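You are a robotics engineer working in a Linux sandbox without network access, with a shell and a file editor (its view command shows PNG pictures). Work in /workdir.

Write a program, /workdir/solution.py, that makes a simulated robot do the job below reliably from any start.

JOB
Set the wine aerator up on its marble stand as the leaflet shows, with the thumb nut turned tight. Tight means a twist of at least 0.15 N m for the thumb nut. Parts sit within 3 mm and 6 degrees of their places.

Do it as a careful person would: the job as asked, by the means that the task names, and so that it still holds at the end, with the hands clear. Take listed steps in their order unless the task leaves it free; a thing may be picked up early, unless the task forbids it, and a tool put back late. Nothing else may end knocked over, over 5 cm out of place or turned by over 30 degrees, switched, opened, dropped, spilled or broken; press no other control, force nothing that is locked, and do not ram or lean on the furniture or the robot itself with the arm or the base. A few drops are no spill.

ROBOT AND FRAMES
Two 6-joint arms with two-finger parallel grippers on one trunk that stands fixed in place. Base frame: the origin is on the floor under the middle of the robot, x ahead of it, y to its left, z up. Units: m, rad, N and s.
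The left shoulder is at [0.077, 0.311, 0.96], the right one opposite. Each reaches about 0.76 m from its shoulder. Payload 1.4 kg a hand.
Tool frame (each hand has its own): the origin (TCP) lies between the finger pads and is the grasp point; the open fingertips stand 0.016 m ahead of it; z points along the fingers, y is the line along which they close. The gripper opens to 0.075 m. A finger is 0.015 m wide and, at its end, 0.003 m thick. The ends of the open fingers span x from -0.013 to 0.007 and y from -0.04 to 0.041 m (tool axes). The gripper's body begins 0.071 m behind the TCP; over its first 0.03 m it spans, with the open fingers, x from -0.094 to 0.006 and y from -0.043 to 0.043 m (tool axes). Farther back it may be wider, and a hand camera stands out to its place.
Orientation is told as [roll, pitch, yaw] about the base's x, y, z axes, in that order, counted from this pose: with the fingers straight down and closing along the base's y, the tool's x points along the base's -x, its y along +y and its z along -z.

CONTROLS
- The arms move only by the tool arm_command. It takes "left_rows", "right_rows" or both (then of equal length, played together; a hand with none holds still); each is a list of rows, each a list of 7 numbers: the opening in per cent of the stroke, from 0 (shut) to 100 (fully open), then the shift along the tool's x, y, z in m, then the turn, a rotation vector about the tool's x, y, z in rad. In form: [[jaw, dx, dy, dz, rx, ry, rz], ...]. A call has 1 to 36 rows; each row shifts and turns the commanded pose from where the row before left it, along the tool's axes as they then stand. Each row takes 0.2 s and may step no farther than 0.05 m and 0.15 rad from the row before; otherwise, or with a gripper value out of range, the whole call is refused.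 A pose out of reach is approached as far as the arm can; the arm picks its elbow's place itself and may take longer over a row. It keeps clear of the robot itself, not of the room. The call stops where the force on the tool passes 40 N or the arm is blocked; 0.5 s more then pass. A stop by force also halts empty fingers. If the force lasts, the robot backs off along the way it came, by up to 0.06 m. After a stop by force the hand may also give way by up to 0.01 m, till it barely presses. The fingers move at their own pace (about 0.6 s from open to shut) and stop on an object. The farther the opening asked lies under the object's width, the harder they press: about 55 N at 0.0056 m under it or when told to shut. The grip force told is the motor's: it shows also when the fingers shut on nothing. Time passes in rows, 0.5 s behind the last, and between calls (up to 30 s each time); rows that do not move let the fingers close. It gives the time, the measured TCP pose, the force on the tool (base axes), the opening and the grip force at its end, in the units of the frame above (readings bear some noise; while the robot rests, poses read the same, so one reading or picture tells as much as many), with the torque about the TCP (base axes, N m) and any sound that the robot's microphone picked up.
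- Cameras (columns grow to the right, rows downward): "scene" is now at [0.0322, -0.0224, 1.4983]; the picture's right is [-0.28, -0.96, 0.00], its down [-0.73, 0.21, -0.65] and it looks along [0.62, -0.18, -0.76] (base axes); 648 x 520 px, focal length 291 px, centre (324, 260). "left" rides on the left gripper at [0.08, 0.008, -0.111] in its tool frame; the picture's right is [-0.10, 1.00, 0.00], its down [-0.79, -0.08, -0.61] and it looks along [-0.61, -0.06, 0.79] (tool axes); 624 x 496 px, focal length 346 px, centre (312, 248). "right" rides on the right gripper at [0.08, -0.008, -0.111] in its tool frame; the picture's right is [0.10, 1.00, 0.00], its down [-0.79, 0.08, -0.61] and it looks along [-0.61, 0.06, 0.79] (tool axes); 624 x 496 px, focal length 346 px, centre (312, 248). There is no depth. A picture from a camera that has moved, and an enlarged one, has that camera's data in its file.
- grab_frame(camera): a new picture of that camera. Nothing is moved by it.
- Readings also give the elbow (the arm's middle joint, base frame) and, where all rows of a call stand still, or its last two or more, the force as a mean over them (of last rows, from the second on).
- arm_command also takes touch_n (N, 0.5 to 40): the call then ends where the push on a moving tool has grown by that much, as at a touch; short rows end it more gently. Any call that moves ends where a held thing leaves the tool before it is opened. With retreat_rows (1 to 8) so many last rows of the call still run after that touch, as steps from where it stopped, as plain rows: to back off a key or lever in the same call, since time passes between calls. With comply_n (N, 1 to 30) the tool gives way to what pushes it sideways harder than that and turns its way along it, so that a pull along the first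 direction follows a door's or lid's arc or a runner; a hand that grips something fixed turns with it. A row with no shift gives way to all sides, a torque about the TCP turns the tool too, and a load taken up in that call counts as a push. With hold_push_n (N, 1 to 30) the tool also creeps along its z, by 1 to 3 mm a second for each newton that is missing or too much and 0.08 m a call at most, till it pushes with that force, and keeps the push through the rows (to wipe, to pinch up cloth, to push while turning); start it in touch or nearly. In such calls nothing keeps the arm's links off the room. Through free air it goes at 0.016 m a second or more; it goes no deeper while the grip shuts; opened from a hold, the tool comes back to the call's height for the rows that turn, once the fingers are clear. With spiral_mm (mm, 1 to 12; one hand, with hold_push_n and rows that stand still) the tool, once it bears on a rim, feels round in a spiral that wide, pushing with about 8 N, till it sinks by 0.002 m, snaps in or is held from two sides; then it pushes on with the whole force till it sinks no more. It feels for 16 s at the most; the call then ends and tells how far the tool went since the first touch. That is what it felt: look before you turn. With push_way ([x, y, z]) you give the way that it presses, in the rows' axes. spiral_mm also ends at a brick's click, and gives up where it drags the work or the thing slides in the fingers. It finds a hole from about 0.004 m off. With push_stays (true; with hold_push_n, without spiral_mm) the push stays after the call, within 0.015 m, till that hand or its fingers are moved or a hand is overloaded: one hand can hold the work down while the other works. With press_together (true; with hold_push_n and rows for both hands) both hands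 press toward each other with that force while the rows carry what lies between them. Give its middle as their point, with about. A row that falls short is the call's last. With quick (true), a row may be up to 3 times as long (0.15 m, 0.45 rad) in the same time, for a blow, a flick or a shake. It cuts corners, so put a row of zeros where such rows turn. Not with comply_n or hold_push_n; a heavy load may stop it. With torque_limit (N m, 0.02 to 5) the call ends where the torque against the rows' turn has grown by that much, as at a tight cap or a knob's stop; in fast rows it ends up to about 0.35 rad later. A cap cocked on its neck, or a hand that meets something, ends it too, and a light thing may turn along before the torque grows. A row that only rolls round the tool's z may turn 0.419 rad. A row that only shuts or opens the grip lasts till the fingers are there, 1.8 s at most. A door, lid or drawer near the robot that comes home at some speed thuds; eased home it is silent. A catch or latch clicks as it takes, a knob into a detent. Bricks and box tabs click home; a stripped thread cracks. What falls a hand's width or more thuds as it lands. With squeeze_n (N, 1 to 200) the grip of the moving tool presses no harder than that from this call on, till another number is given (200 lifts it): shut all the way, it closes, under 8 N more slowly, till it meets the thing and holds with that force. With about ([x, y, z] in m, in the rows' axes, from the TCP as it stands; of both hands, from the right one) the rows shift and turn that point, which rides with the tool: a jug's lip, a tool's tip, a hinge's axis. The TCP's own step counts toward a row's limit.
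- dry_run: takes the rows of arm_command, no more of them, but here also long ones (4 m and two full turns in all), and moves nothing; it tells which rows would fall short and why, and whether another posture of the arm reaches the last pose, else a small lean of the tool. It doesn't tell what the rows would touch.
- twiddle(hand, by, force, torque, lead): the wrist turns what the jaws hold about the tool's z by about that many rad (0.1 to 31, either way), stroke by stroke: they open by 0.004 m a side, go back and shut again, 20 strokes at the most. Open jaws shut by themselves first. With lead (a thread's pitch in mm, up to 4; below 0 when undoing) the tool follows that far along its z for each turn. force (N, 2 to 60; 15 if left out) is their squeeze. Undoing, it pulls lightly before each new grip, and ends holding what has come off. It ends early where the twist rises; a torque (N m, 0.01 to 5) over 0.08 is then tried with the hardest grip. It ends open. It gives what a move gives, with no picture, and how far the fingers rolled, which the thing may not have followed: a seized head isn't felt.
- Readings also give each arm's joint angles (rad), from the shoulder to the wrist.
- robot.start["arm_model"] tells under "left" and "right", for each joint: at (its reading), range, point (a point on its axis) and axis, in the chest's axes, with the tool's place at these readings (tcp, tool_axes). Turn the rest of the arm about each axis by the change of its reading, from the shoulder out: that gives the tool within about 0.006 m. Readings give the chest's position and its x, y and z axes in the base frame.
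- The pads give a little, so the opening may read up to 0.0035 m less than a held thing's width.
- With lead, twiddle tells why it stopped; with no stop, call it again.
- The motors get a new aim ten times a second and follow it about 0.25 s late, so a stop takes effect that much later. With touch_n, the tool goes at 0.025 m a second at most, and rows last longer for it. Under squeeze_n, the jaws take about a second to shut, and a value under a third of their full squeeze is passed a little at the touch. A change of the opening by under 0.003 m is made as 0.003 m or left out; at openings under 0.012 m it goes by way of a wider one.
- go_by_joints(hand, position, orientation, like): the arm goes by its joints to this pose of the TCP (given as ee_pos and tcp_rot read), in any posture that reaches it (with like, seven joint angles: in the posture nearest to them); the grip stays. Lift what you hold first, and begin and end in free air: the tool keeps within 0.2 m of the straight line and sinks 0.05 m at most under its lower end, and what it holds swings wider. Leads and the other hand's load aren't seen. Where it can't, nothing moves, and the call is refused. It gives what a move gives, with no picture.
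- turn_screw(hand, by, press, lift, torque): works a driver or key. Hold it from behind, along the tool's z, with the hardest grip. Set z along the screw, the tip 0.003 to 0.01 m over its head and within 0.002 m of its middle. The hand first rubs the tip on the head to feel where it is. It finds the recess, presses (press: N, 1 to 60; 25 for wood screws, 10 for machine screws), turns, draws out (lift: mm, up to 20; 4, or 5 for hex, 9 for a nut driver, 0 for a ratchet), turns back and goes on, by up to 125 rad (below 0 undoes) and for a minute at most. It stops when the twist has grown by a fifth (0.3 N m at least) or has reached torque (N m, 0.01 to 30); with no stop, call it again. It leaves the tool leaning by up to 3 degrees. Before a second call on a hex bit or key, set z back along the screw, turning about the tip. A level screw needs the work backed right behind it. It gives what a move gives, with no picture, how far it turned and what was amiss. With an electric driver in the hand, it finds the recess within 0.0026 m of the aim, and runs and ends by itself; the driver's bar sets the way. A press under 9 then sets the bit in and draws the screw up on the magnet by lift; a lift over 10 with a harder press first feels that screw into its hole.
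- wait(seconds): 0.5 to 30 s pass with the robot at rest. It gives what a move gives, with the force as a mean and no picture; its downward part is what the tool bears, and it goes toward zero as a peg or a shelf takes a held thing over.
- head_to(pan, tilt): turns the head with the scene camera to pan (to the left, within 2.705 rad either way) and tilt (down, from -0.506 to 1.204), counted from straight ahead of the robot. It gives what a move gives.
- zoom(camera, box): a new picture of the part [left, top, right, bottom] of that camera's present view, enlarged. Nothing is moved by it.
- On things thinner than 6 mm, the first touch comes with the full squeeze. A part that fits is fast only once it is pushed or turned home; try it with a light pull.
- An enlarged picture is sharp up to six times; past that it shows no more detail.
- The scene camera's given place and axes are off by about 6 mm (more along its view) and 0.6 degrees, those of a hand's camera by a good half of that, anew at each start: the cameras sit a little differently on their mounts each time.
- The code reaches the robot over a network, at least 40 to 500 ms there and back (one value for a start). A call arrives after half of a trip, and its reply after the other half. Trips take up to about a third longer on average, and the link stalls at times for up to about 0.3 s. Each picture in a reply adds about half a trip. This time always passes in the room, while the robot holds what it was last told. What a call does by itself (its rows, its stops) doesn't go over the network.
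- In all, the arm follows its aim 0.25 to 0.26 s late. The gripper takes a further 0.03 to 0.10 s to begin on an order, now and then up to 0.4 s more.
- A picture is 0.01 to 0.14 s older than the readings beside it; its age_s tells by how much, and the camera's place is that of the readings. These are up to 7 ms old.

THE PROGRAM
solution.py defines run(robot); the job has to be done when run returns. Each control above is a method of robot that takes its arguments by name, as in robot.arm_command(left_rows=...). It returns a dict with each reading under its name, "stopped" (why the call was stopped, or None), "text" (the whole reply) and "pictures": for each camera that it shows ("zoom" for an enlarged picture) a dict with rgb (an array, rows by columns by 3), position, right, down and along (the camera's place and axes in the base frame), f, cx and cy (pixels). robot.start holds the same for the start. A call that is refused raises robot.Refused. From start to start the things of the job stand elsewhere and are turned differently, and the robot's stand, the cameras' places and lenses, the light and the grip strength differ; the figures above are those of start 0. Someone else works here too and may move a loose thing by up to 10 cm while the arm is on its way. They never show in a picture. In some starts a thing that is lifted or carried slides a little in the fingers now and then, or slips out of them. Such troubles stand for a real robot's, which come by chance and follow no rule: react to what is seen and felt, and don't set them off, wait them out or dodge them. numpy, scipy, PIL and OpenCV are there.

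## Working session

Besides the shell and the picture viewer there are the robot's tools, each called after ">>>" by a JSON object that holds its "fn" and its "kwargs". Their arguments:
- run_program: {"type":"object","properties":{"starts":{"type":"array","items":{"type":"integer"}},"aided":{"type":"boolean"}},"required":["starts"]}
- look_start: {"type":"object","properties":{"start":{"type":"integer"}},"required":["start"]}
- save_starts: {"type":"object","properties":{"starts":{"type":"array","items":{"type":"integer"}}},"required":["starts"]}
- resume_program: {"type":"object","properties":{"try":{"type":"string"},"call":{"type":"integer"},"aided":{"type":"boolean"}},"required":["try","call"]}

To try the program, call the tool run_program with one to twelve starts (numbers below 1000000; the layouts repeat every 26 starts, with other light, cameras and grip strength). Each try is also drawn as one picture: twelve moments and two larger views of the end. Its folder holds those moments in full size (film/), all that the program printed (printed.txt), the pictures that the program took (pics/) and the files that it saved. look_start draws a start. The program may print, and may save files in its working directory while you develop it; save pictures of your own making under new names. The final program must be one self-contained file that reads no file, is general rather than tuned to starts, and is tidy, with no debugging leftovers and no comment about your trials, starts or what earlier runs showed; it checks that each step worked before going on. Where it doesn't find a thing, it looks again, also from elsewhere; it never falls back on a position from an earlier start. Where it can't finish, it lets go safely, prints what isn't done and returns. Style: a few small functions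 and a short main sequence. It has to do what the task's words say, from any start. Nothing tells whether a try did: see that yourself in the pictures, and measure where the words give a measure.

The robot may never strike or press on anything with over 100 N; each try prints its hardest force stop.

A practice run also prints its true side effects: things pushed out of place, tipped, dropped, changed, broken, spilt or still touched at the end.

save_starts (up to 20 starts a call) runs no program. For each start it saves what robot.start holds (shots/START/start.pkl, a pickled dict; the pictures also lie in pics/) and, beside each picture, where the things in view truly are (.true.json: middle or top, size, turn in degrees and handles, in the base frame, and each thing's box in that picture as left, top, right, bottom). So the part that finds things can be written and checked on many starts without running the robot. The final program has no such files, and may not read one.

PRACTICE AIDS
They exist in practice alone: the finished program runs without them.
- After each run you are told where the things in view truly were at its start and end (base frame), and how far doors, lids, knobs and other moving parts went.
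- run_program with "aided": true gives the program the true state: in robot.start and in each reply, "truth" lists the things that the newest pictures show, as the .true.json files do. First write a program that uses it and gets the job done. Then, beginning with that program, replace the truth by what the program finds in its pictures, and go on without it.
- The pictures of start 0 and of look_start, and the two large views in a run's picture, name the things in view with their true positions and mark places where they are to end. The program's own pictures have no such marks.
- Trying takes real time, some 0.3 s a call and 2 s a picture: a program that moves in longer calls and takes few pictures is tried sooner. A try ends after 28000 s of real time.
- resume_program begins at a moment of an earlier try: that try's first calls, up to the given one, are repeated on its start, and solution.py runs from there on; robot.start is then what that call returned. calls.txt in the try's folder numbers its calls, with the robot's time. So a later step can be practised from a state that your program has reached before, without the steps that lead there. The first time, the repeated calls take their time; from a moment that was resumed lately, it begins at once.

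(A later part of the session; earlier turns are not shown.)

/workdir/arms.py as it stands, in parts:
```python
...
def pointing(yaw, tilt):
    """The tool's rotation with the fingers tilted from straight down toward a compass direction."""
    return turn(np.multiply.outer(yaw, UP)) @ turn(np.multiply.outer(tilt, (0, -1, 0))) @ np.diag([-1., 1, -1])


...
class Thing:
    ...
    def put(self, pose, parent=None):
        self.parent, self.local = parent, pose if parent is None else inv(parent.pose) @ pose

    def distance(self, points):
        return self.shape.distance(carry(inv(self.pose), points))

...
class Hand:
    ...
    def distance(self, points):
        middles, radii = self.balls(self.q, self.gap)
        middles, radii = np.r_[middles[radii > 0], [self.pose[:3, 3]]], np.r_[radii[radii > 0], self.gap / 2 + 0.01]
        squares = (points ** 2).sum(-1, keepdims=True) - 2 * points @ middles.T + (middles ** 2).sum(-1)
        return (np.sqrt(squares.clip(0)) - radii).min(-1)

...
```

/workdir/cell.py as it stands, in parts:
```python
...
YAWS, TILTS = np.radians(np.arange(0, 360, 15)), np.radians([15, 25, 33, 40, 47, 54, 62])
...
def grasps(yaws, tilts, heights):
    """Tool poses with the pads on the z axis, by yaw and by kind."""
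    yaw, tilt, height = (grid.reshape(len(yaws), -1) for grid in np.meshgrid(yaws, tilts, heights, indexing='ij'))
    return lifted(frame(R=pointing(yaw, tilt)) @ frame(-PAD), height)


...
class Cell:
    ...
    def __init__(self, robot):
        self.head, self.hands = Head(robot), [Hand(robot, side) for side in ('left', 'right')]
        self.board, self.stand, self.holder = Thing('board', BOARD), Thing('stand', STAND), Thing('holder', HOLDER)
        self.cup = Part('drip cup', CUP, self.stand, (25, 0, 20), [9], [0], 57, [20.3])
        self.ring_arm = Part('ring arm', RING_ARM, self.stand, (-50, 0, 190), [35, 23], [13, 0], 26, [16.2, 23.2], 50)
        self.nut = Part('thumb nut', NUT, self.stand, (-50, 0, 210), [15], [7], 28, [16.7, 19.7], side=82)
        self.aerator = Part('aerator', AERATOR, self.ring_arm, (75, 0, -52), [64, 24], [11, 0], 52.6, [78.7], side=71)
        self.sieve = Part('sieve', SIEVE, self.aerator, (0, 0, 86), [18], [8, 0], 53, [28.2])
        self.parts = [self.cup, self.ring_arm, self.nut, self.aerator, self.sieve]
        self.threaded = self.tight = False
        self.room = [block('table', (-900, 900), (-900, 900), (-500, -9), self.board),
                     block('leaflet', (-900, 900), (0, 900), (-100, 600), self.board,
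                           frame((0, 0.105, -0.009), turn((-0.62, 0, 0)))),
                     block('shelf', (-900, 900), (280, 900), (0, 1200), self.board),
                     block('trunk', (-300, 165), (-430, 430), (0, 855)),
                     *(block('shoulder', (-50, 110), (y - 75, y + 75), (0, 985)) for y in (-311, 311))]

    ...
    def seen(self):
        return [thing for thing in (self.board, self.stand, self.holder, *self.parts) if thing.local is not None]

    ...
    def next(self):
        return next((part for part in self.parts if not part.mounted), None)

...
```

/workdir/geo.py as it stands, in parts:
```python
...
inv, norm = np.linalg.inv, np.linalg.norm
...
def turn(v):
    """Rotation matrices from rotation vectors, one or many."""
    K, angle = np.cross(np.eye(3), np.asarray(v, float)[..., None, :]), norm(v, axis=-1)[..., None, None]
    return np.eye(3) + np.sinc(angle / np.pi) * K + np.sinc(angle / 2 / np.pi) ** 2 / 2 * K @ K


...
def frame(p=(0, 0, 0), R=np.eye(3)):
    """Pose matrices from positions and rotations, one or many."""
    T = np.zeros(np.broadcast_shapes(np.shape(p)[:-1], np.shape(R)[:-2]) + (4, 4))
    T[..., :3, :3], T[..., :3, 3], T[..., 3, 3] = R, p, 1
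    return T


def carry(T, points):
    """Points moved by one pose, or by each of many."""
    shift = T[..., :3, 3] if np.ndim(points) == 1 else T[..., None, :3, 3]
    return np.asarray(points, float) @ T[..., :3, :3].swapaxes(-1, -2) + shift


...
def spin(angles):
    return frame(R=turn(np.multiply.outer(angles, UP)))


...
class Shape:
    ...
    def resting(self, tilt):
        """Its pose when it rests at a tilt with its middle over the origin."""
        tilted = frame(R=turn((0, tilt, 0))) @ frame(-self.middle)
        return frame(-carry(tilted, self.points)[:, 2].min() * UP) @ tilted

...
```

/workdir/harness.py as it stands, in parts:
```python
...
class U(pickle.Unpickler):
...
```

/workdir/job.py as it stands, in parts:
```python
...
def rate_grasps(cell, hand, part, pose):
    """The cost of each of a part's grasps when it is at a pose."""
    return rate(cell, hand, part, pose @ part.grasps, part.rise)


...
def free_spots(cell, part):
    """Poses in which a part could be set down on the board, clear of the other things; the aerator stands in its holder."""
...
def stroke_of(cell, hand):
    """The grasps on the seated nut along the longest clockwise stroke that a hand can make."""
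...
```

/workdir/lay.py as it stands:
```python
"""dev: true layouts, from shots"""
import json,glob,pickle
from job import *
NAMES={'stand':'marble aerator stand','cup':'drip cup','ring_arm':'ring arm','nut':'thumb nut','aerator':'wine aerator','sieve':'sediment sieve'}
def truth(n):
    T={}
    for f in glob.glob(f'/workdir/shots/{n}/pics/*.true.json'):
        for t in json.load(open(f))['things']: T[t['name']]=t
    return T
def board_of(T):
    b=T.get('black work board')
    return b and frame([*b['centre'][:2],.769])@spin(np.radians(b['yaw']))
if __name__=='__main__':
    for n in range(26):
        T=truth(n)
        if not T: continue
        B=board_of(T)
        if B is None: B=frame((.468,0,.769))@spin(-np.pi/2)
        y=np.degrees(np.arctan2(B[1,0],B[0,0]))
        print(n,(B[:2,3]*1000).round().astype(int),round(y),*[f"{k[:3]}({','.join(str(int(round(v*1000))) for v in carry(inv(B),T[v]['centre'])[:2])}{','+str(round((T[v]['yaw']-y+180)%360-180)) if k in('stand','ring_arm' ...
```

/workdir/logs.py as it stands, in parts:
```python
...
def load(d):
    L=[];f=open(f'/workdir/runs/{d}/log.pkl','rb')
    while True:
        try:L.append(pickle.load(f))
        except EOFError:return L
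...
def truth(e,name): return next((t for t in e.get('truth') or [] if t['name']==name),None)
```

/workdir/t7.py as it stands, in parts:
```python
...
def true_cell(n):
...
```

View /workdir/tmp/m.png

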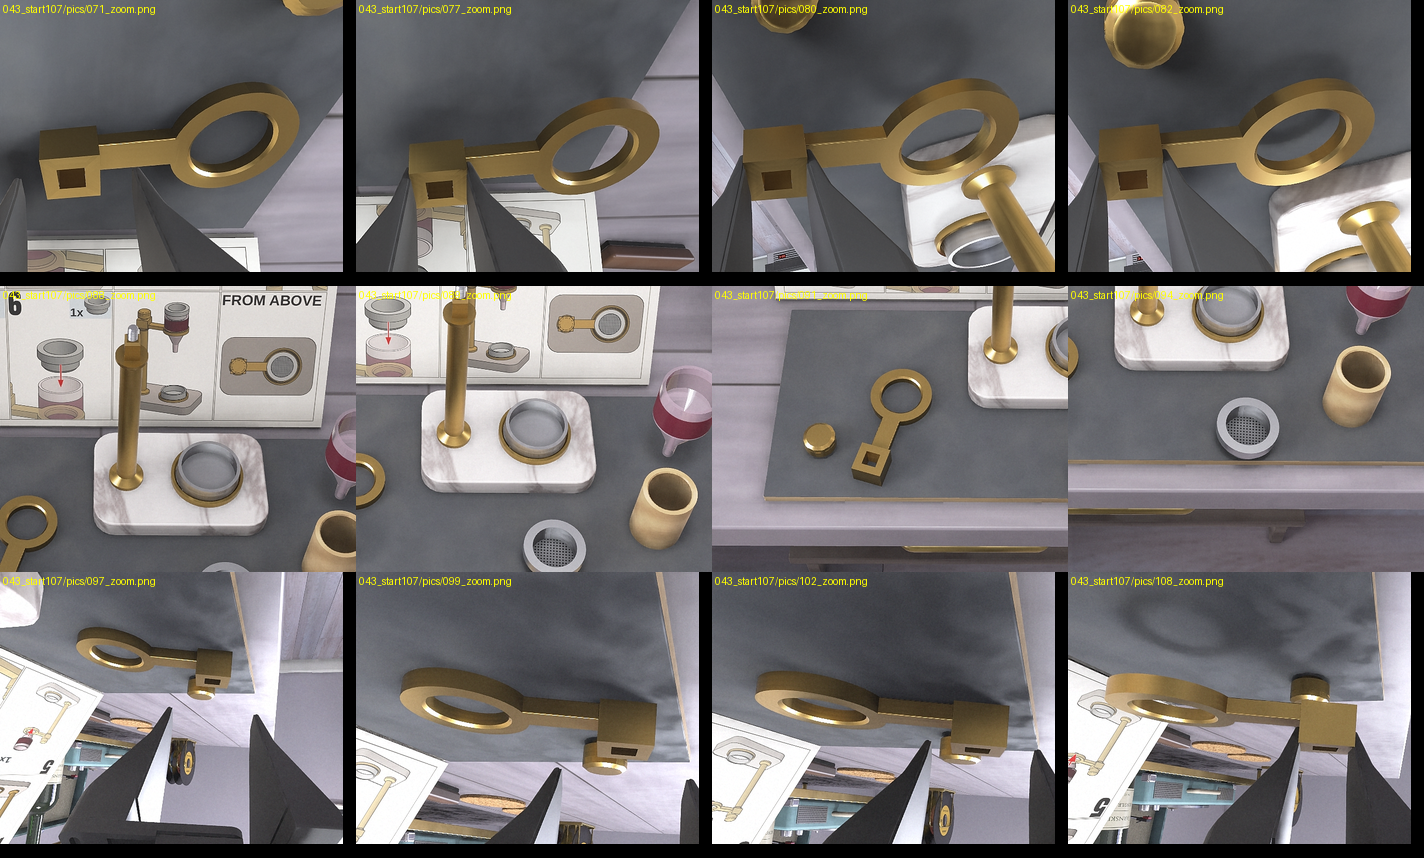

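```bash
cd /workdir && cat logs.py; cat > t17.py <<'E'
"""dev: how near the front edge loads travel"""
import sys,glob,os
from logs import *
from arms import *
for d in sorted(sum([glob.glob(f'runs/{r}_start*') for r in sys.argv[1:]],[])):
    if not os.path.exists(d+'/log.pkl'): continue
    L=load(os.path.basename(d)); out=[]; held=None
    b=next((truth(e,'black work board') for e in L if truth(e,'black work board')),None)
    if not b: continue
    st=next(truth(e,'marble aerator stand') for e in L if truth(e,'marble aerator stand'))
    yaw=np.radians(b['yaw']); 
    B=frame(b['centre'])@spin(yaw)
    for k,e in enumerate(L):
        if e['call']!='arm_command': continue
        s='left' if 'left_rows' in e['args'] else 'right'; rows=np.array(e['args'][s+'_rows'])
        if 'squeeze_n' in e['args'] and e['args']['squeeze_n']<200:
            p0=np.array(e['state'][s+'_ee_pos']); held=min(e['truth'],key=lambda t:norm(np.array(t['centre'])-p0))['name'] if e.get('truth') else '?'
        elif rows[0,0]>0: held=None
        if held and norm(rows[:,1:4],axis=1).sum()>0.12:
            S=L[k-1]['state']; T=frame(S[s+'_ee_pos'],Rotation.from_euler('xyz',S[s+'_tcp_rot']).as_matrix()@pointing(0,0)); P=[T[:3,3]]
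            for r in rows: T=T@frame(r[1:4],turn(r[4:])); P.append(T[:3,3])
            P=carry(inv(B),np.array(P))*1000; j=P[:,1].argmin()
            out.append(f"{held.split()[-1][:4]} {P[0,1]:.0f}>{P[j,1]:.0f}(z{P[j,2]:.0f})>{P[-1,1]:.0f}")
    print(d[5:],b['yaw'],' | '.join(out))
E
python t17.py 038 039 042
```

```text
import pickle,numpy as np
from job import *
def load(d):
    L=[];f=open(f'/workdir/runs/{d}/log.pkl','rb')
    while True:
        try:L.append(pickle.load(f))
        except EOFError:return L
def tool(s,side): return frame(s[side+'_ee_pos'],Rotation.from_euler('xyz',s[side+'_tcp_rot']).as_matrix()@pointing(0,0))
def truth(e,name): return next((t for t in e.get('truth') or [] if t['name']==name),None)
038_start25 -45.0 cup -54>-69(z63)>-68 | arm 44>1(z245)>1 | nut -53>-53(z37)>3 | aera -49>-70(z239)>-69 | siev -28>-70(z276)>-70
038_start48 -45.0 cup -85>-85(z31)>19 | arm 27>27(z42)>36 | nut -70>-70(z25)>34 | aera -84>-84(z133)>23 | siev -95>-109(z83)>24
038_start50 -45.0 cup -110>-122(z88)>24 | arm 47>21(z253)>21 | nut -21>-29(z90)>30 | aera -91>-91(z136)>23 | siev -97>-97(z43)>33
038_start66 -45.0 cup -59>-61(z51)>44 | cup -62>-62(z40)>45 | arm 13>-9(z273)>41 | nut -46>-46(z28)>39 | aera -47>-47(z145)>38 | siev -116>-116(z34)>37
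038_start73 -90.0 cup -71>-90(z91)>36 | arm 41>33(z252)>33 | nut -81>-81(z31)>36 | aera -109>-109(z142)>31 | siev 26>26(z40)>34
038_start92 -45.0 cup -61>-61(z38)>47 | arm 45>40(z266)>40 | nut -55>-55(z24)>38 | aera -48>-48(z149)>40 | siev -117>-117(z32)>38
038_start93 -90.0 cup -69>-77(z95)>1 | nut -32>-70(z258)>-70 | nut -56>-67(z260)>-65 | aera -58>-58(z139)>1 | siev 33>-2(z280)>-2
038_start96 -90.0 cup -33>-41(z44)>-38 | arm 3>3(z40)>37 | arm 62>36(z242)>36 | nut -52>-52(z19)>42 | aera 31>-37(z288)>-37 | siev 19>-38(z279)>-38
039_start40 -45.0 cup -59>-59(z38)>47 | arm 4>4(z60)>41 | nut -46>-46(z28)>41 | aera -50>-50(z144)>38 | siev -114>-114(z33)>39
039_start42 -90.0 cup -85>-85(z25)>40 | arm 31>31(z33)>42 | nut -13>-13(z16)>42 | aera -93>-93(z126)>39 | siev 41>2(z239)>36
039_start44 -90.0 cup -31>-40(z53)>-40 | arm 3>3(z39)>36 | nut -51>-51(z17)>37 | aera 31>-39(z288)>-39 | siev 19>-40(z278)>-40
039_start47 -90.0 cup -72>-72(z36)>35 | arm 42>35(z253)>35 | nut -84>-84(z31)>33 | aera -109>-109(z140)>28 | siev 26>14(z107)>29
039_start51 -45.0 cup -57>-96(z63)>-73 | arm 45>-13(z258)>1 | nut -50>-50(z37)>6 | aera -49>-69(z291)>-69 | siev -27>-68(z281)>-68
039_start66 -45.0 cup -60>-67(z75)>45 | arm 44>24(z264)>41 | nut -46>-46(z27)>38 | aera -48>-48(z147)>39 | siev -117>-117(z32)>38
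039_start92 -45.0 cup -61>-61(z39)>48
039_start96 -90.0 cup -33>-40(z56)>-40 | arm 13>13(z36)>34 | nut -54>-55(z39)>36 | aera 28>-41(z308)>-41 | siev 18>-40(z279)>-40
042_start27 -90.0 cup -60>-126(z78)>36 | arm 43>37(z251)>37 | nut -123>-147(z65)>31 | aera 1>1(z132)>38 | siev -57>-57(z32)>39
042_start31 -90.0 cup -73>-93(z71)>41 | arm 43>42(z242)>42 | nut 87>41(z242)>41 | aera -79>-79(z127)>39 | siev 56>34(z268)>34
042_start35 -90.0 cup -93>-93(z37)>32 | arm 42>37(z251)>37 | nut -16>-16(z28)>37 | aera 28>28(z140)>34 | siev -12>-12(z41)>34
042_start45 -45.0 cup -57>-57(z26)>41 | arm 65>-3(z47)>-3 | arm -11>-11(z48)>40 | nut -139>-139(z14)>-21 | nut -26>-27(z41)>37 | aera 38>8(z279)>38 | siev -70>-87(z132)>39
042_start46 -45.0 cup -73>-135(z127)>41 | arm 45>-12(z211)>33 | nut -52>-52(z34)>35 | aera -76>-76(z141)>35 | siev 27>27(z37)>35
042_start74 -45.0 cup -82>-82(z26)>26 | arm 44>-2(z49)>-2 | arm -5>-5(z45)>36 | nut -69>-69(z24)>35 | aera -86>-86(z132)>22 | siev -96>-113(z99)>22
042_start77 -45.0 cup -54>-69(z67)>-67 | arm 43>-5(z258)>2 | nut -55>-55(z36)>4 | aera -46>-55(z291)>-55 | siev -26>-57(z286)>-53
042_start92 -45.0 cup -61>-61(z39)>47 | arm 47>41(z267)>41 | nut -47>-47(z27)>37 | aera -52>-52(z144)>37 | siev -113>-119(z75)>37
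```

```bash
cd /workdir && cat strokes.py t16.py; python strokes.py 042_start77 2>&1 | head -50
```

```text
from logs import *
import sys,glob
np.set_printoptions(precision=1,suppress=True)
for d in sorted(glob.glob(f'/workdir/runs/{sys.argv[1]}_start*')):
    d=d.split('/')[-1];L=load(d);E=[];B=[];S=[];n=0
    for k,e in enumerate(L):
        if e['call']=='arm_command' and 'torque_limit' in e['args'] and not e['stopped']:
            side='left' if 'left_rows' in e['args'] else 'right'
            def err(k):
                T=tool(L[k-1]['state'],side)
                for r in L[k]['args'][side+'_rows']: T=T@frame(r[1:4],turn(r[4:]))
                return offset(T,tool(L[k]['state'],side))*np.repeat([1000,57.3],3)
            E.append(err(k)); n=len(e['args'][side+'_rows'])
            j=next((j for j in range(k+2,len(L)) if L[j]['call']=='arm_command'),None)
            if j: B.append(err(j))
            a,b=truth(L[k-1],'marble aerator stand'),truth(L[k+1],'marble aerator stand')
            if a and b: S.append(norm(np.subtract(a['centre'],b['centre']))*1000)
    if E: print(d[4:],side,n,len(E),'fwd',np.mean(E,0),'sd',np.std(E,0)[:3],'back',np.mean(B,0)[:3],'stand',np.round(S).astype(int).sum())
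"""dev: measured nut heights after the first strokes, and the stand's true walk in each"""
from logs import *
import sys,glob,re
for d in sorted(sum([glob.glob(f'/workdir/runs/{a}_start*') for a in sys.argv[1:]],[])):
    H={int(m[1]):float(m[2].split()[2]) for l in open(d+'/trace.txt') if (m:=re.match(r'\[(\d+) .*seat thumb nut \[(.*?)\]mm',l))}
    L=load(d.split('/')[-1]); K=[k for k,e in enumerate(L) if e['call']=='arm_command' and 'torque_limit' in e['args']]
    if not K: continue
    h=lambda k:H[min(j for j in H if j>k)]
    w=lambda k:round(norm(np.subtract(truth(L[k+1],'marble aerator stand')['centre'],truth(L[k-3],'marble aerator stand')['centre']))*1000)
    print(d[14:],H[max(j for j in H if j<K[0])],[h(k) for k in K[:6]],[w(k) for k in K[:6]],sum(w(k) for k in K[6:]))
```

```bash
cd /workdir && python strokes.py 042; python t16.py 042 039; python - <<'E'
from logs import *
L=load('042_start77')
last=None
for k,e in enumerate(L):
    t=truth(e,'marble aerator stand')
    if t and (last is None or norm(np.subtract(t['centre'],last['centre']))>0.0012 or t['yaw']!=last['yaw']):
        a=e['args']; print(k,e['call'],[x for x in a if 'rows' not in x and x!='box'],len(a.get('right_rows',a.get('left_rows',[]))),t['centre'],t['yaw'], 'prev',L[k-1]['call'],[x for x in L[k-1]['args'] if x!='box'])
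        last=t
E
grep stroke runs/042_start*/trace.txt | cut -c1-150
```

```text
start27 left 20 19 fwd [ 0.4  1.4  0.8  0.3 -0.   0.4] sd [0.3 1.  2.1] back [-0.  -1.7 -0.7] stand 4
start31 left 18 21 fwd [-0.3  0.7  1.   0.3  0.   0.1] sd [0.4 0.8 1.8] back [ 0.1 -2.2  0.9] stand 4
start35 left 18 21 fwd [-0.2  1.2  0.2  0.3  0.   0.4] sd [0.3 1.  1.4] back [ 0.6 -2.7  1.5] stand 4
start45 left 20 19 fwd [ 0.1  0.8  0.7  0.3 -0.1  0.3] sd [0.2 0.9 1.5] back [ 0.8 -2.8 -0.3] stand 2
start46 left 20 19 fwd [ 0.8  1.6  0.1  0.3 -0.2  0.4] sd [0.4 0.7 1.6] back [-0.7 -2.5  0.7] stand 4
start74 left 20 19 fwd [0.  0.2 0.4 0.2 0.1 0.4] sd [0.3 0.6 1.4] back [-0.1 -1.5  0. ] stand 2
start77 right 19 20 fwd [-1.   0.7  1.4 -0.   0.3  0.5] sd [0.7 0.7 1.8] back [ 2.4 -0.5  1.5] stand 18
start92 left 16 24 fwd [-0.   0.5  0.5  0.2 -0.2  0.1] sd [0.4 0.5 1.3] back [ 0.9 -3.6  1.8] stand 4
039_start40 7.2 [6.9, 6.6, 6.3, 6.0, 5.7, 5.4] [0, 0, 1, 0, 1, 0] 4
039_start42 7.2 [6.9, 6.6, 6.3, 5.9, 5.6, 5.2] [0, 1, 0, 0, 0, 0] 1
039_start44 7.3 [7.0, 6.7, 6.5, 6.1, 5.9, 5.6] [0, 0, 1, 0, 0, 1] 3
039_start47 7.3 [6.8, 6.6, 6.2, 5.9, 5.6, 5.2] [0, 0, 0, 0, 1, 0] 1
039_start51 7.1 [6.8, 6.6, 6.3, 5.9, 5.6, 5.3] [0, 1, 0, 0, 1, 0] 4
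039_start66 7.1 [6.8, 6.5, 6.2, 5.9, 5.6, 5.3] [1, 1, 0, 0, 0, 1] 0
039_start96 7.3 [7.1, 6.7, 6.4, 6.2, 5.9, 5.6] [0, 0, 1, 0, 0, 0] 2
042_start27 7.2 [6.9, 6.4, 6.1, 5.7, 5.3, 4.9] [0, 0, 1, 0, 1, 0] 2
042_start31 7.2 [6.8, 6.6, 6.2, 5.9, 5.6, 5.2] [0, 0, 1, 1, 0, 0] 2
042_start35 6.7 [6.6, 6.3, 6.2, 5.9, 5.6, 5.2] [0, 0, 0, 0, 0, 1] 3
042_start45 7.2 [6.8, 6.5, 6.1, 5.7, 5.4, 5.0] [1, 0, 0, 1, 0, 0] 2
042_start46 6.9 [6.8, 6.5, 6.1, 5.7, 5.3, 5.0] [0, 1, 0, 0, 0, 0] 2
042_start74 6.9 [6.7, 6.5, 6.1, 5.7, 5.4, 5.0] [0, 0, 0, 0, 1, 0] 1
042_start77 7.0 [6.8, 6.4, 6.2, 5.9, 5.5, 5.1] [1, 6, 5, 0, 5, 0] 5
042_start92 7.1 [6.8, 6.5, 6.2, 5.9, 5.6, 5.3] [0, 1, 0, 1, 0, 0] 2
0 start [] 0 [0.425, -0.04, 0.88] -131.0 prev zoom ['camera']
128 arm_command ['torque_limit'] 19 [0.425, -0.034, 0.88] -135.0 prev arm_command ['right_rows', 'squeeze_n']
136 arm_command ['squeeze_n'] 1 [0.424, -0.033, 0.88] -135.0 prev arm_command ['right_rows']
137 arm_command ['torque_limit'] 19 [0.424, -0.03, 0.88] -138.0 prev arm_command ['right_rows', 'squeeze_n']
138 arm_command [] 1 [0.423, -0.029, 0.88] -138.0 prev arm_command ['right_rows', 'torque_limit']
152 arm_command ['squeeze_n'] 1 [0.423, -0.029, 0.88] -139.0 prev arm_command ['right_rows']
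153 arm_command ['torque_limit'] 19 [0.423, -0.024, 0.88] -142.0 prev arm_command ['right_rows', 'squeeze_n']
178 arm_command ['torque_limit'] 19 [0.424, -0.023, 0.88] -142.0 prev arm_command ['right_rows', 'squeeze_n']
209 arm_command ['squeeze_n'] 1 [0.424, -0.023, 0.88] -143.0 prev arm_command ['right_rows']
242 arm_command ['torque_limit'] 19 [0.425, -0.022, 0.88] -143.0 prev arm_command ['right_rows', 'squeeze_n']
298 arm_command ['torque_limit'] 29 [0.425, -0.021, 0.88] -144.0 prev arm_command ['right_rows', 'squeeze_n']
runs/042_start27/trace.txt:[119 196s] stroke left 27 p[ 3.7 -4.8 19.5] yaw-52.0 tilt126.0
runs/042_start31/trace.txt:[113 206s] stroke left 25 p[ 3.1 -5.2 19.5] yaw-59.1 tilt126.0
runs/042_start35/trace.txt:[122 172s] stroke left 25 p[ 3.2 -4.8 20.2] yaw-56.1 tilt133.0
runs/042_start45/trace.txt:[171 274s] stroke left 27 p[ 0.1 -5.4 20.9] yaw-89.1 tilt140.0
runs/042_start46/trace.txt:[117 206s] stroke left 27 p[-1.3 -5.6 20.2] yaw-102.7 tilt133.0
runs/042_start74/trace.txt:[170 315s] stroke left 27 p[ 2.1  5.4 20.2] yaw68.7 tilt133.0
runs/042_start77/trace.txt:[115 172s] stroke right 26 p[ 3.8  4.7 19.5] yaw51.4 tilt126.0
runs/042_start92/trace.txt:[125 178s] stroke left 23 p[-1.8 -5.8 19.5] yaw-106.9 tilt126.0
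```

```bash
cd /workdir && for r in 018 019 022 026 035 038 039; do python strokes.py $r | sed "s/^/$r /"; done | awk '{print}' | grep right; echo; grep -h "stroke" runs/03[589]_start*/trace.txt | cut -c1-100 | grep right; python - <<'E'
import harness,job,glob,upg
from job import *
for run in ('042_start77','039_start51','038_start25','042_start92','042_start27'):
    f=sorted(glob.glob(f'runs/{run}/ck_*.pkl'),key=lambda s:int(s.split('_')[-1][:-4]))
    for p in f:
        n,(cell,)=harness.U(open(p,'rb')).load()
        if cell.nut.mounted and not cell.tight:
            print(run,n,[(h.side,len(stroke_of(cell,h))) for h in cell.hands]); break
E
```

```text
018 start3 right 22 18 fwd [-1.5  1.2 -0.1  0.3  0.4  0.7] sd [2.2 0.8 1.5] back [ 1.3 -1.   0.9] stand 18
018 start8 right 22 17 fwd [-0.7 -0.2 -0.   0.1  0.3  0.4] sd [0.6 0.5 1. ] back [ 0.5 -0.   0.4] stand 4
019 start3 right 18 21 fwd [-1.8  1.  -0.4  0.2  0.6  0.4] sd [0.7 0.5 0.5] back [ 1.8 -0.8  1.6] stand 6
022 start29 right 17 23 fwd [-1.   0.9  0.2  0.2  0.3  0.4] sd [0.6 0.7 0.5] back [ 1.8 -0.8  1.3] stand 5

042_start77 111 [('left', 25), ('right', 26)]
039_start51 108 [('left', 25), ('right', 25)]
038_start25 105 [('left', 25), ('right', 25)]
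042_start92 120 [('left', 23), ('right', 19)]
042_start27 115 [('left', 27), ('right', 21)]
```

```bash
cd /workdir && python - <<'E'
from logs import *
import glob,os
for d in sorted(glob.glob('runs/0*_start*')):
    if not os.path.exists(d+'/log.pkl') or d[5:8] in('029','036'): continue
    L=load(d[5:]); last={}
    for k,e in enumerate(L):
        S=e['state']
        for t in e.get('truth') or []:
            n=t['name']; o=last.get(n); last[n]=(t,k)
            if o and n in('drip cup','ring arm','wine aerator','sediment sieve','thumb nut','marble aerator stand','black work board'):
                o,k0=o
                dd=np.subtract(t['centre'],o['centre'])
                near=min(min(norm(np.subtract(x['state'][s+'_ee_pos'],c)) for s in('left','right') for c in(o['centre'],t['centre'])) for x in L[k0:k+1])
                if norm(dd[:2])>0.012 and near>0.035 and t['centre'][2]<0.9 and o['centre'][2]<0.9 and n!='marble aerator stand': print(d[5:],k,n,np.round(dd*1000),'tilt',o['tilt'],t['tilt'],'near',round(near*1000))
E
```

```text
016_start2 16 drip cup [-17. -57.   0.] tilt 0 0 near 69
016_start2 18 drip cup [ -5. -16.   0.] tilt 0 0 near 76
018_start3 60 ring arm [-48. -38.  -2.] tilt 0 1 near 47
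018_start8 50 ring arm [-28. -20.   0.] tilt 0 0 near 80
018_start8 51 ring arm [-32. -21.   0.] tilt 0 0 near 68
018_start9 50 thumb nut [-17. -67.   0.] tilt 0 0 near 79
020_start11 30 drip cup [ 21. -24.   0.] tilt 0 0 near 72
020_start11 31 drip cup [ 19. -21.   0.] tilt 0 0 near 76
020_start11 114 ring arm [ -8. -52. -11.] tilt 0 1 near 42
020_start29 109 ring arm [-57. -23.  -7.] tilt 1 3 near 46
020_start29 157 thumb nut [ -3. -68.   0.] tilt 0 0 near 57
020_start32 55 ring arm [30. -6.  0.] tilt 0 0 near 94
020_start36 43 drip cup [  9.  18. -10.] tilt 24 0 near 64
020_start38 93 ring arm [ 26.   5. -40.] tilt 1 0 near 48
022_start29 62 ring arm [-68. -37.   3.] tilt 0 1 near 47
022_start38 16 drip cup [ 8. 30.  0.] tilt 0 0 near 71
022_start38 17 drip cup [ 8. 28.  0.] tilt 0 0 near 88
022_start52 16 drip cup [20. 23.  0.] tilt 0 0 near 69
022_start52 17 drip cup [19. 21.  0.] tilt 0 0 near 87
022_start54 37 drip cup [-19. -25.   0.] tilt 0 0 near 65
022_start54 38 drip cup [-14. -18.   0.] tilt 0 0 near 65
024_start59 392 drip cup [-19.  -2.   0.] tilt 0 0 near 209
026_start57 43 ring arm [-38.  12.   5.] tilt 1 0 near 46
032_start19 68 ring arm [  1. -47.   2.] tilt 0 0 near 41
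035_start14 120 drip cup [-22.  14.   0.] tilt 0 0 near 78
035_start14 131 drip cup [139.   5.  36.] tilt 0 1 near 36
035_start19 59 ring arm [-11. -78.  -1.] tilt 0 2 near 49
035_start19 74 ring arm [-3. 21.  1.] tilt 0 1 near 105
035_start19 75 ring arm [-7. 32. -1.] tilt 1 0 near 118
035_start19 106 ring arm [ 18. -30. -45.] tilt 0 0 near 53
035_start45 66 ring arm [ -7. -26.   3.] tilt 0 1 near 44
035_start7 49 ring arm [-28. -18.   0.] tilt 0 0 near 79
035_start7 50 ring arm [-25. -15.   0.] tilt 0 0 near 80
035_start7 51 ring arm [-14.  -9.   0.] tilt 0 0 near 90
035_start7 81 ring arm [57. 12.  9.] tilt 1 0 near 52
038_start48 61 ring arm [-33. -32.   2.] tilt 0 1 near 43
038_start66 54 drip cup [150.  -1.  37.] tilt 1 0 near 35
038_start66 75 ring arm [-28. -11.   0.] tilt 0 0 near 94
038_start92 86 thumb nut [ 47. -48.   0.] tilt 0 0 near 66
038_start92 88 thumb nut [ 17. -17.   0.] tilt 0 0 near 120
038_start93 48 ring arm [-53. -30.   0.] tilt 0 0 near 87
038_start93 49 ring arm [-19. -11.   0.] tilt 0 0 near 123
038_start96 46 ring arm [-50.   7.   0.] tilt 0 0 near 66
038_start96 132 ring arm [ 85. -93. -65.] tilt 2 0 near 46
039_start40 44 ring arm [-31. -25.   0.] tilt 0 0 near 94
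039_start42 45 ring arm [-15. -27.   0.] tilt 0 0 near 82
039_start44 55 ring arm [-81. -59.   9.] tilt 1 2 near 48
039_start96 89 ring arm [-69. -45.  12.] tilt 2 1 near 49
042_start31 345 sediment sieve [-3. 31.  0.] tilt 0 0 near 73
042_start31 346 sediment sieve [-1. 25.  0.] tilt 0 0 near 83
042_start45 60 ring arm [  2. -36.   4.] tilt 0 1 near 36
042_start74 85 ring arm [-50. -50.   6.] tilt 0 0 near 48
```

```bash
cd /workdir && cat t10.py; sed -n 1,140p geo.py
```

```text
"""dev: offline planning with a part lying on its side at random"""
import t7,sys
from t7 import *
def one(n):
    c=true_cell(n%21); g=np.random.default_rng(n); p=getattr(c,sys.argv[1]); B=c.board.pose; loc=carry(inv(B),p.middle)[:2]
    for q in c.parts[:c.parts.index(p)]: q.put(q.home,q.base)
    c.tight=c.nut.mounted; p.local=None
    for k in range(5000):
        xy=loc+g.normal(size=2)*.06; T=B@frame([*xy,0])@spin(g.uniform(0,7))@p.rests[-1]; h=carry(T,p.shape.hull)
        if (abs(xy)<[.25,.1]).all() and all(o.distance(h).min()>.001 and p.shape.distance(carry(inv(T),o.hull)).min()>.001 for o in c.seen[1:]): break
    p.put(T); u=job.undone; t7.undone=lambda c:[s for s in u(c) if s[0]=='place the '+p.name]
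    return f"{n} {(xy*1000).round()} {np.degrees(np.arctan2(*(inv(B)@T)[1::-1,2])):.0f} {play(c)} {' '.join(LOG)[:150]}"
if __name__=='__main__':
    from multiprocessing import Pool
    for r in Pool(2).imap(one,range(*map(int,sys.argv[2].split(':')))): print(r,flush=True)
from contextlib import suppress
from functools import partial
from itertools import product

import cv2
import numpy as np
from scipy.spatial.transform import Rotation

inv, norm = np.linalg.inv, np.linalg.norm
UP = np.array([0., 0., 1.])
RNG = np.random.default_rng(0)


def unit(v):
    return v / (norm(v, axis=-1, keepdims=True) + 1e-12)


def turn(v):
    """Rotation matrices from rotation vectors, one or many."""
    K, angle = np.cross(np.eye(3), np.asarray(v, float)[..., None, :]), norm(v, axis=-1)[..., None, None]
    return np.eye(3) + np.sinc(angle / np.pi) * K + np.sinc(angle / 2 / np.pi) ** 2 / 2 * K @ K


def rotvec(R):
    return Rotation.from_matrix(R[..., :3, :3]).as_rotvec()


def frame(p=(0, 0, 0), R=np.eye(3)):
    """Pose matrices from positions and rotations, one or many."""
    T = np.zeros(np.broadcast_shapes(np.shape(p)[:-1], np.shape(R)[:-2]) + (4, 4))
    T[..., :3, :3], T[..., :3, 3], T[..., 3, 3] = R, p, 1
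    return T


def carry(T, points):
    """Points moved by one pose, or by each of many."""
    shift = T[..., :3, 3] if np.ndim(points) == 1 else T[..., None, :3, 3]
    return np.asarray(points, float) @ T[..., :3, :3].swapaxes(-1, -2) + shift


def about(point, v):
    """The motion that turns by the rotation vector v about a point."""
    R = turn(v)
    return frame(point - R @ point, R)


def spin(angles):
    return frame(R=turn(np.multiply.outer(angles, UP)))


def offset(A, B):
    """The shift and the turn, in the base's axes, that lead from pose A to pose B."""
    return np.r_[B[:3, 3] - A[:3, 3], rotvec(B @ inv(A))]


def moved(T, v):
    return frame(T[:3, 3] + v[:3], turn(v[3:]) @ T[:3, :3])


# ---------------------------------------------------------------- shapes

ANY, BRASS, RED, STEEL = range(4)


def sweep(profile, colour=ANY, x=0., half=(0, 0), sides=64):
    """Vertex grid of a (radius, height) profile, in mm, swept round a point or a rectangle."""
    a = (np.arange(sides) + .5) * 2 * np.pi / sides
    out = np.c_[np.cos(a), np.sin(a)]
    r, z = np.array(profile, float).T
    xy = (np.sign(out) * half + [x, 0])[:, None] + out[:, None] * r[:, None] / np.cos(np.pi / sides)
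    wide = np.maximum(r[:-1], r[1:])
    blocks = [(x, *(np.add(half, w) if sides == 4 else half), w * (sides > 4), low, high)
              for w, low, high in zip(wide, z, z[1:]) if high > low]
    return np.dstack([xy, np.tile(z, (sides, 1))]) / 1000, colour, np.reshape(blocks, (-1, 6)) / 1000


class Shape:
    """Faces of some vertex grids, and points along their edges with the two faces' normals."""

    def __init__(self, *grids):
        quads, normals, edges = [], [], []
        for V, colour, _ in grids:
            W = np.roll(V, -1, 0)
            q = np.stack([V[:, :-1], W[:, :-1], W[:, 1:], V[:, 1:]], 2)
            n = unit(np.cross(q[:, :, 2] - q[:, :, 0], q[:, :, 3] - q[:, :, 1]))
            quads.append(q.reshape(-1, 4, 3))
            normals.append(n.reshape(-1, 3))
            edges.append(np.stack([V[:, :-1], V[:, 1:], np.roll(n, 1, 0), n, np.full_like(n, colour)], 2))
            if np.allclose(V[:, 0], V[:, -1]):
                V, W, n = V[:, :-1], W[:, :-1], np.concatenate([n[:, -1:], n], 1)
            else:
                up = np.broadcast_to(UP, n[:, :1].shape)
                n = np.concatenate([-up, n, up], 1)
                for j, way in ((0, -1), (-1, 1)):
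                    hub = np.broadcast_to(V[:, j].mean(0), V[:, j].shape)
                    quads.append(np.stack([hub, V[:, j], W[:, j], (W[:, j] + hub) / 2], 1)[:, ::way])
                    normals.append(way * up[:, 0])
            edges.append(np.stack([V, W, n[:, :-1], n[:, 1:], np.full_like(V, colour)], 2))
        self.quads, self.normals = np.concatenate(quads), np.concatenate(normals)
        E = np.concatenate([e.reshape(-1, 5, 3) for e in edges])
        count = np.ceil(norm(E[:, 1] - E[:, 0], axis=1) / 0.0015).astype(int)
        along = np.concatenate([(np.arange(n) + .5) / n for n in count])
        start, end, self.n1, self.n2, colours = np.repeat(E, count, 0).swapaxes(0, 1)
        self.points, self.tangents = start + along[:, None] * (end - start), unit(end - start)
        self.colour, self.crease = colours[:, 0].astype(int), (self.n1 * self.n2).sum(1) < 0.9
        self.blocks = np.concatenate([blocks for *_, blocks in grids])
        self.hull = np.concatenate([V[::1 + len(V) // 9].reshape(-1, 3) for V, *_ in grids])
        self.middle = (self.points.min(0) + self.points.max(0)) / 2
        self.span = norm(np.ptp(self.points, axis=0))

    def resting(self, tilt):
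        """Its pose when it rests at a tilt with its middle over the origin."""
        tilted = frame(R=turn((0, tilt, 0))) @ frame(-self.middle)
        return frame(-carry(tilted, self.points)[:, 2].min() * UP) @ tilted

    def distance(self, points):
        """How far points lie outside the blocks that enclose the shape."""
        x, y, z = np.moveaxis(points, -1, 0).astype(np.float32, order='C')
        least = np.inf
        for middle, half_x, half_y, radius, low, high in self.blocks.tolist():
            flat = np.sqrt((abs(x - middle) - half_x).clip(0) ** 2 + (abs(y) - half_y).clip(0) ** 2) - radius
            least = np.minimum(least, flat.clip(0) ** 2 + np.maximum(low - z, z - high).clip(0) ** 2)
        return np.sqrt(least)


class Play:
    """An unknown small motion about a pivot, with the shifts and turns that are to be expected."""

    def __init__(self, pivot, shift=1., twist=1., axes=np.eye(3)):
        self.pivot, self.x, self.scale = np.array(pivot, float), np.zeros(6), np.zeros((6, 6))
        self.scale[:3, :3], self.scale[3:, 3:] = axes * shift, axes * twist
        self.doubt = np.eye(6)

    def motion(self):
        v = self.scale @ self.x
        return frame(v[:3]) @ about(self.pivot, v[3:])

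    def flow(self, points):
        """How each point moves with each of the six unknowns."""
        arm = points - self.pivot - self.scale[:3] @ self.x
```

```bash
cd /workdir && cat t7.py; python - <<'E'
import pickle
s=pickle.load(open('shots/0/start.pkl','rb')); print(s['arm_model']['left']['range'])
E
```

```text
"""dev: plans a whole job offline, with faked motion, on true or random layouts"""
import sys,time,job,arms,cell as C,harness
from lay import *
def fake(s,moves,**k):
    for m in moves: s.reading=s.reading@m
    s.gap=s.load.width if s.load else s.jaw*.00075
arms.Hand.command=fake
class L: covered=[]
job.examine=C.examine=lambda *a,**k:L
job.study=lambda *a:None
class R: start=pickle.load(open('/workdir/shots/0/start.pkl','rb')); Refused=KeyError
LOG=[]
job.note=lambda *a: LOG.append(f"{a[1].split()[-1][:3]}:{a[2][0]}{a[3]:.1f}/{round(np.degrees(np.r_[TILTS,FLAT_TILTS][a[4][1]//(2 if a[1] in('ring arm','thumb nut') else 1)]))}{'R' if a[5] else ''}") if a[0]=='plan' else None
def rest(part,p,yaw,tilt=0,way=0):
    Rm=turn(np.radians(tilt)*np.array([-np.sin(way),np.cos(way),0]))@turn((way if tilt>10 and part.round else yaw)*UP)
    return frame(p,Rm)@frame(-part.shape.middle)
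def new():
    c=Cell(R)
    for h in c.hands: h.calibrated=True; h.reading=h.rest; h.grip=(lambda h:lambda gap,**k:(h.open_to(gap),setattr(h,'gap',gap or c.next.width)))(h)
    return c
def true_cell(n):
    c=new(); T=truth(n); B=board_of(T)
    if B is None: B=frame((.468,0,.769))@spin(-np.pi/2)
    c.board.put(B); c.holder.put(B@HOLDER_ON_BOARD,c.board)
    for k,v in NAMES.items():
        t=T[v]; p=getattr(c,k); loc=carry(inv(B),t['centre'])
        out=B[:3,0]*np.sign(loc[0]) if abs(loc[0])-.25>abs(loc[1])-.1 else B[:3,1]*np.sign(loc[1])
        p.put(rest(p,t['centre'],np.radians(t['yaw']),t['tilt'],np.arctan2(out[1],out[0])))
    return c
BOARDS=[(468,0,-90),(418,50,-90),(437,-58,-45),(465,-68,-90),(508,-58,-45),(437,84,-45),(518,50,-90),(459,-85,-45),(543,-22,-45),(402,119,-45),(427,12,-45),(518,-50,-90)]
def random_cell(n):
    g=np.random.default_rng(n); c=new(); x,y,a=BOARDS[n%len(BOARDS)]; B=frame((x/1000,y/1000,.769))@spin(np.radians(a))
    c.board.put(B); c.holder.put(B@HOLDER_ON_BOARD,c.board)
    for p,xy,prob,reach in ((c.stand,(5,40),.2,.06),(c.ring_arm,(-170,50),.25,.08),(c.cup,(-125,-55),.75,.2),(c.nut,(-205,-50),.65,.25),(c.aerator,(135,-45),.95,.16),(c.sieve,(205,40),.9,.2)):
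        move=g.random()<prob
        for k in range(5000):
            q=np.array(xy)/1000+(move or k>0)*g.uniform(-reach,reach,2); T=B@rest(p,[*q,p.shape.middle[2]],(move or k>0)*g.uniform(-np.pi,np.pi))
            if not(move or k) and p is c.aerator: break
            h=carry(T,p.shape.hull)
            if (abs(q)<[.25,.1]).all() and (p is not c.stand or (abs(carry(inv(B),h)[:,:2])<[.25,.1]).all()) and all(o.distance(h).min()>.006 and p.shape.distance(carry(inv(T),o.hull)).min()>.006 for o in c.seen[1:]): break
        p.put(T)
    return c
def play(c):
    LOG.clear(); park(c)
    for _ in range(12):
        if not undone(c): return 'ok'
        try:
            if not c.tight and c.nut.mounted:
                h,s=max(((h,stroke_of(c,h)) for h in c.hands),key=lambda o:len(o[1])); LOG.append(f'stroke:{h.side[0]}{len(s)}')
                if len(s)<10: return 'FAIL stroke'
                approach(c,h,c.nut,s[0]); c.tight=True; c.nut.local=c.nut.place
            else: undone(c)[0][1]()
            park(c)
        except Mishap as m:
            LOG.append(f'[{m}]')
            if sum('[' in l for l in LOG)>2: return 'FAIL'
            for h in c.hands: withdraw(c,h)
            with suppress(Mishap): park(c)
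    return 'FAIL rounds'
def one(n):
    c=true_cell(n) if n<26 else random_cell(n); t=time.time()
    return f"{n} {play(c)} {' '.join(LOG)} {time.time()-t:.0f}s"
if __name__=='__main__':
    from multiprocessing import Pool
    N=sum([list(range(*map(int,a.split(':')))) if ':' in a else [int(a)] for a in sys.argv[1:]],[])
    for r in Pool(2).imap(one,N): print(r,flush=True)
[[-2.58309, 3.01942], [-1.53589, 2.05949], [0.0, 0.0], [0.03491, 3.05433], [-1.53589, 1.53589], [0.03491, 3.10669], [-2.05949, 2.05949]]
```

```bash
cd /workdir && cat > t18.py <<'E'
"""dev: can an upside-down aerator be taken and laid down?"""
import t7,sys
from t7 import *
np.set_printoptions(precision=1,suppress=True,linewidth=200)
TAU=np.array([-150,-140,-126,-118,-105,105,118,126,133,140,150,160])
def one(n):
    c=true_cell(n%21); g=np.random.default_rng(n); p=c.aerator; B=c.board.pose; loc=carry(inv(B),p.middle)[:2]
    for q in c.parts[:3]: q.put(q.home,q.base)
    p.local=None
    for k in range(5000):
        xy=loc+g.normal(size=2)*.06; T=B@frame([*xy,0])@p.shape.resting(np.pi); h=carry(T,p.shape.hull)
        if (abs(xy)<[.23,.08]).all() and all(o.distance(h).min()>.001 and p.shape.distance(carry(inv(T),o.hull)).min()>.001 for o in c.seen[1:]): break
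    p.put(T); p.grasps=grasps(YAWS,np.radians(TAU),[float(sys.argv[2])/1000]); out=[]
    spots=free_spots(c,p)[1:25]
    for h in c.hands:
        take=rate_grasps(c,h,p,p.pose).min(0); there=np.min([rate_grasps(c,h,p,s).min(0) for s in spots],0)
        out.append(np.minimum(take,99)); out.append(np.minimum(there,99))
    return f"{n} {(xy*1000).round()} "+' '.join(f"{h}:"+','.join(f"{t}({a:.1f}+{b:.1f})" for t,a,b in zip(TAU,out[2*i],out[2*i+1]) if a+b<50) for i,h in enumerate('LR'))+' takes '+str([int(t) for t,a,b in zip(TAU,out[0],out[2]) if min(a,b)<50])
if __name__=='__main__':
    from multiprocessing import Pool
    for r in Pool(2).imap(one,range(*map(int,sys.argv[1].split(':')))): print(r,flush=True)
E
OPENBLAS_NUM_THREADS=1 python t18.py 0:12 78.7
```

```text
0 [210. -59.] L: R: takes [-150, -140, -126, 133, 140, 150, 160]
1 [154.  54.] L: R: takes [-150, -140, -126, 140, 150, 160]
2 [ 36. -79.] L: R: takes [-150, -140, -126, 133, 140, 150, 160]
3 [183.  -1.] L: R: takes [-150, -140, -126, 133, 140, 150, 160]
4 [213.  -1.] L: R: takes [-140, -126]
5 [ 34. -48.] L: R: takes [-150, -140, -126, 133, 140, 150, 160]
6 [132.  32.] L: R: takes [-150, -140]
7 [186. -75.] L: R: takes [-150, -140, -126, 133, 140, 150, 160]
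8 [-54. -79.] L: R: takes [-150, -140, -126, 133, 140, 150, 160]
9 [185.  53.] L: R: takes [-150, -140, -126, 150, 160]
10 [117.  63.] L: R: takes [-150, -140, -126, 150, 160]
11 [-65. -60.] L: R: takes [-150, -140, -126, 133, 140, 150, 160]
```

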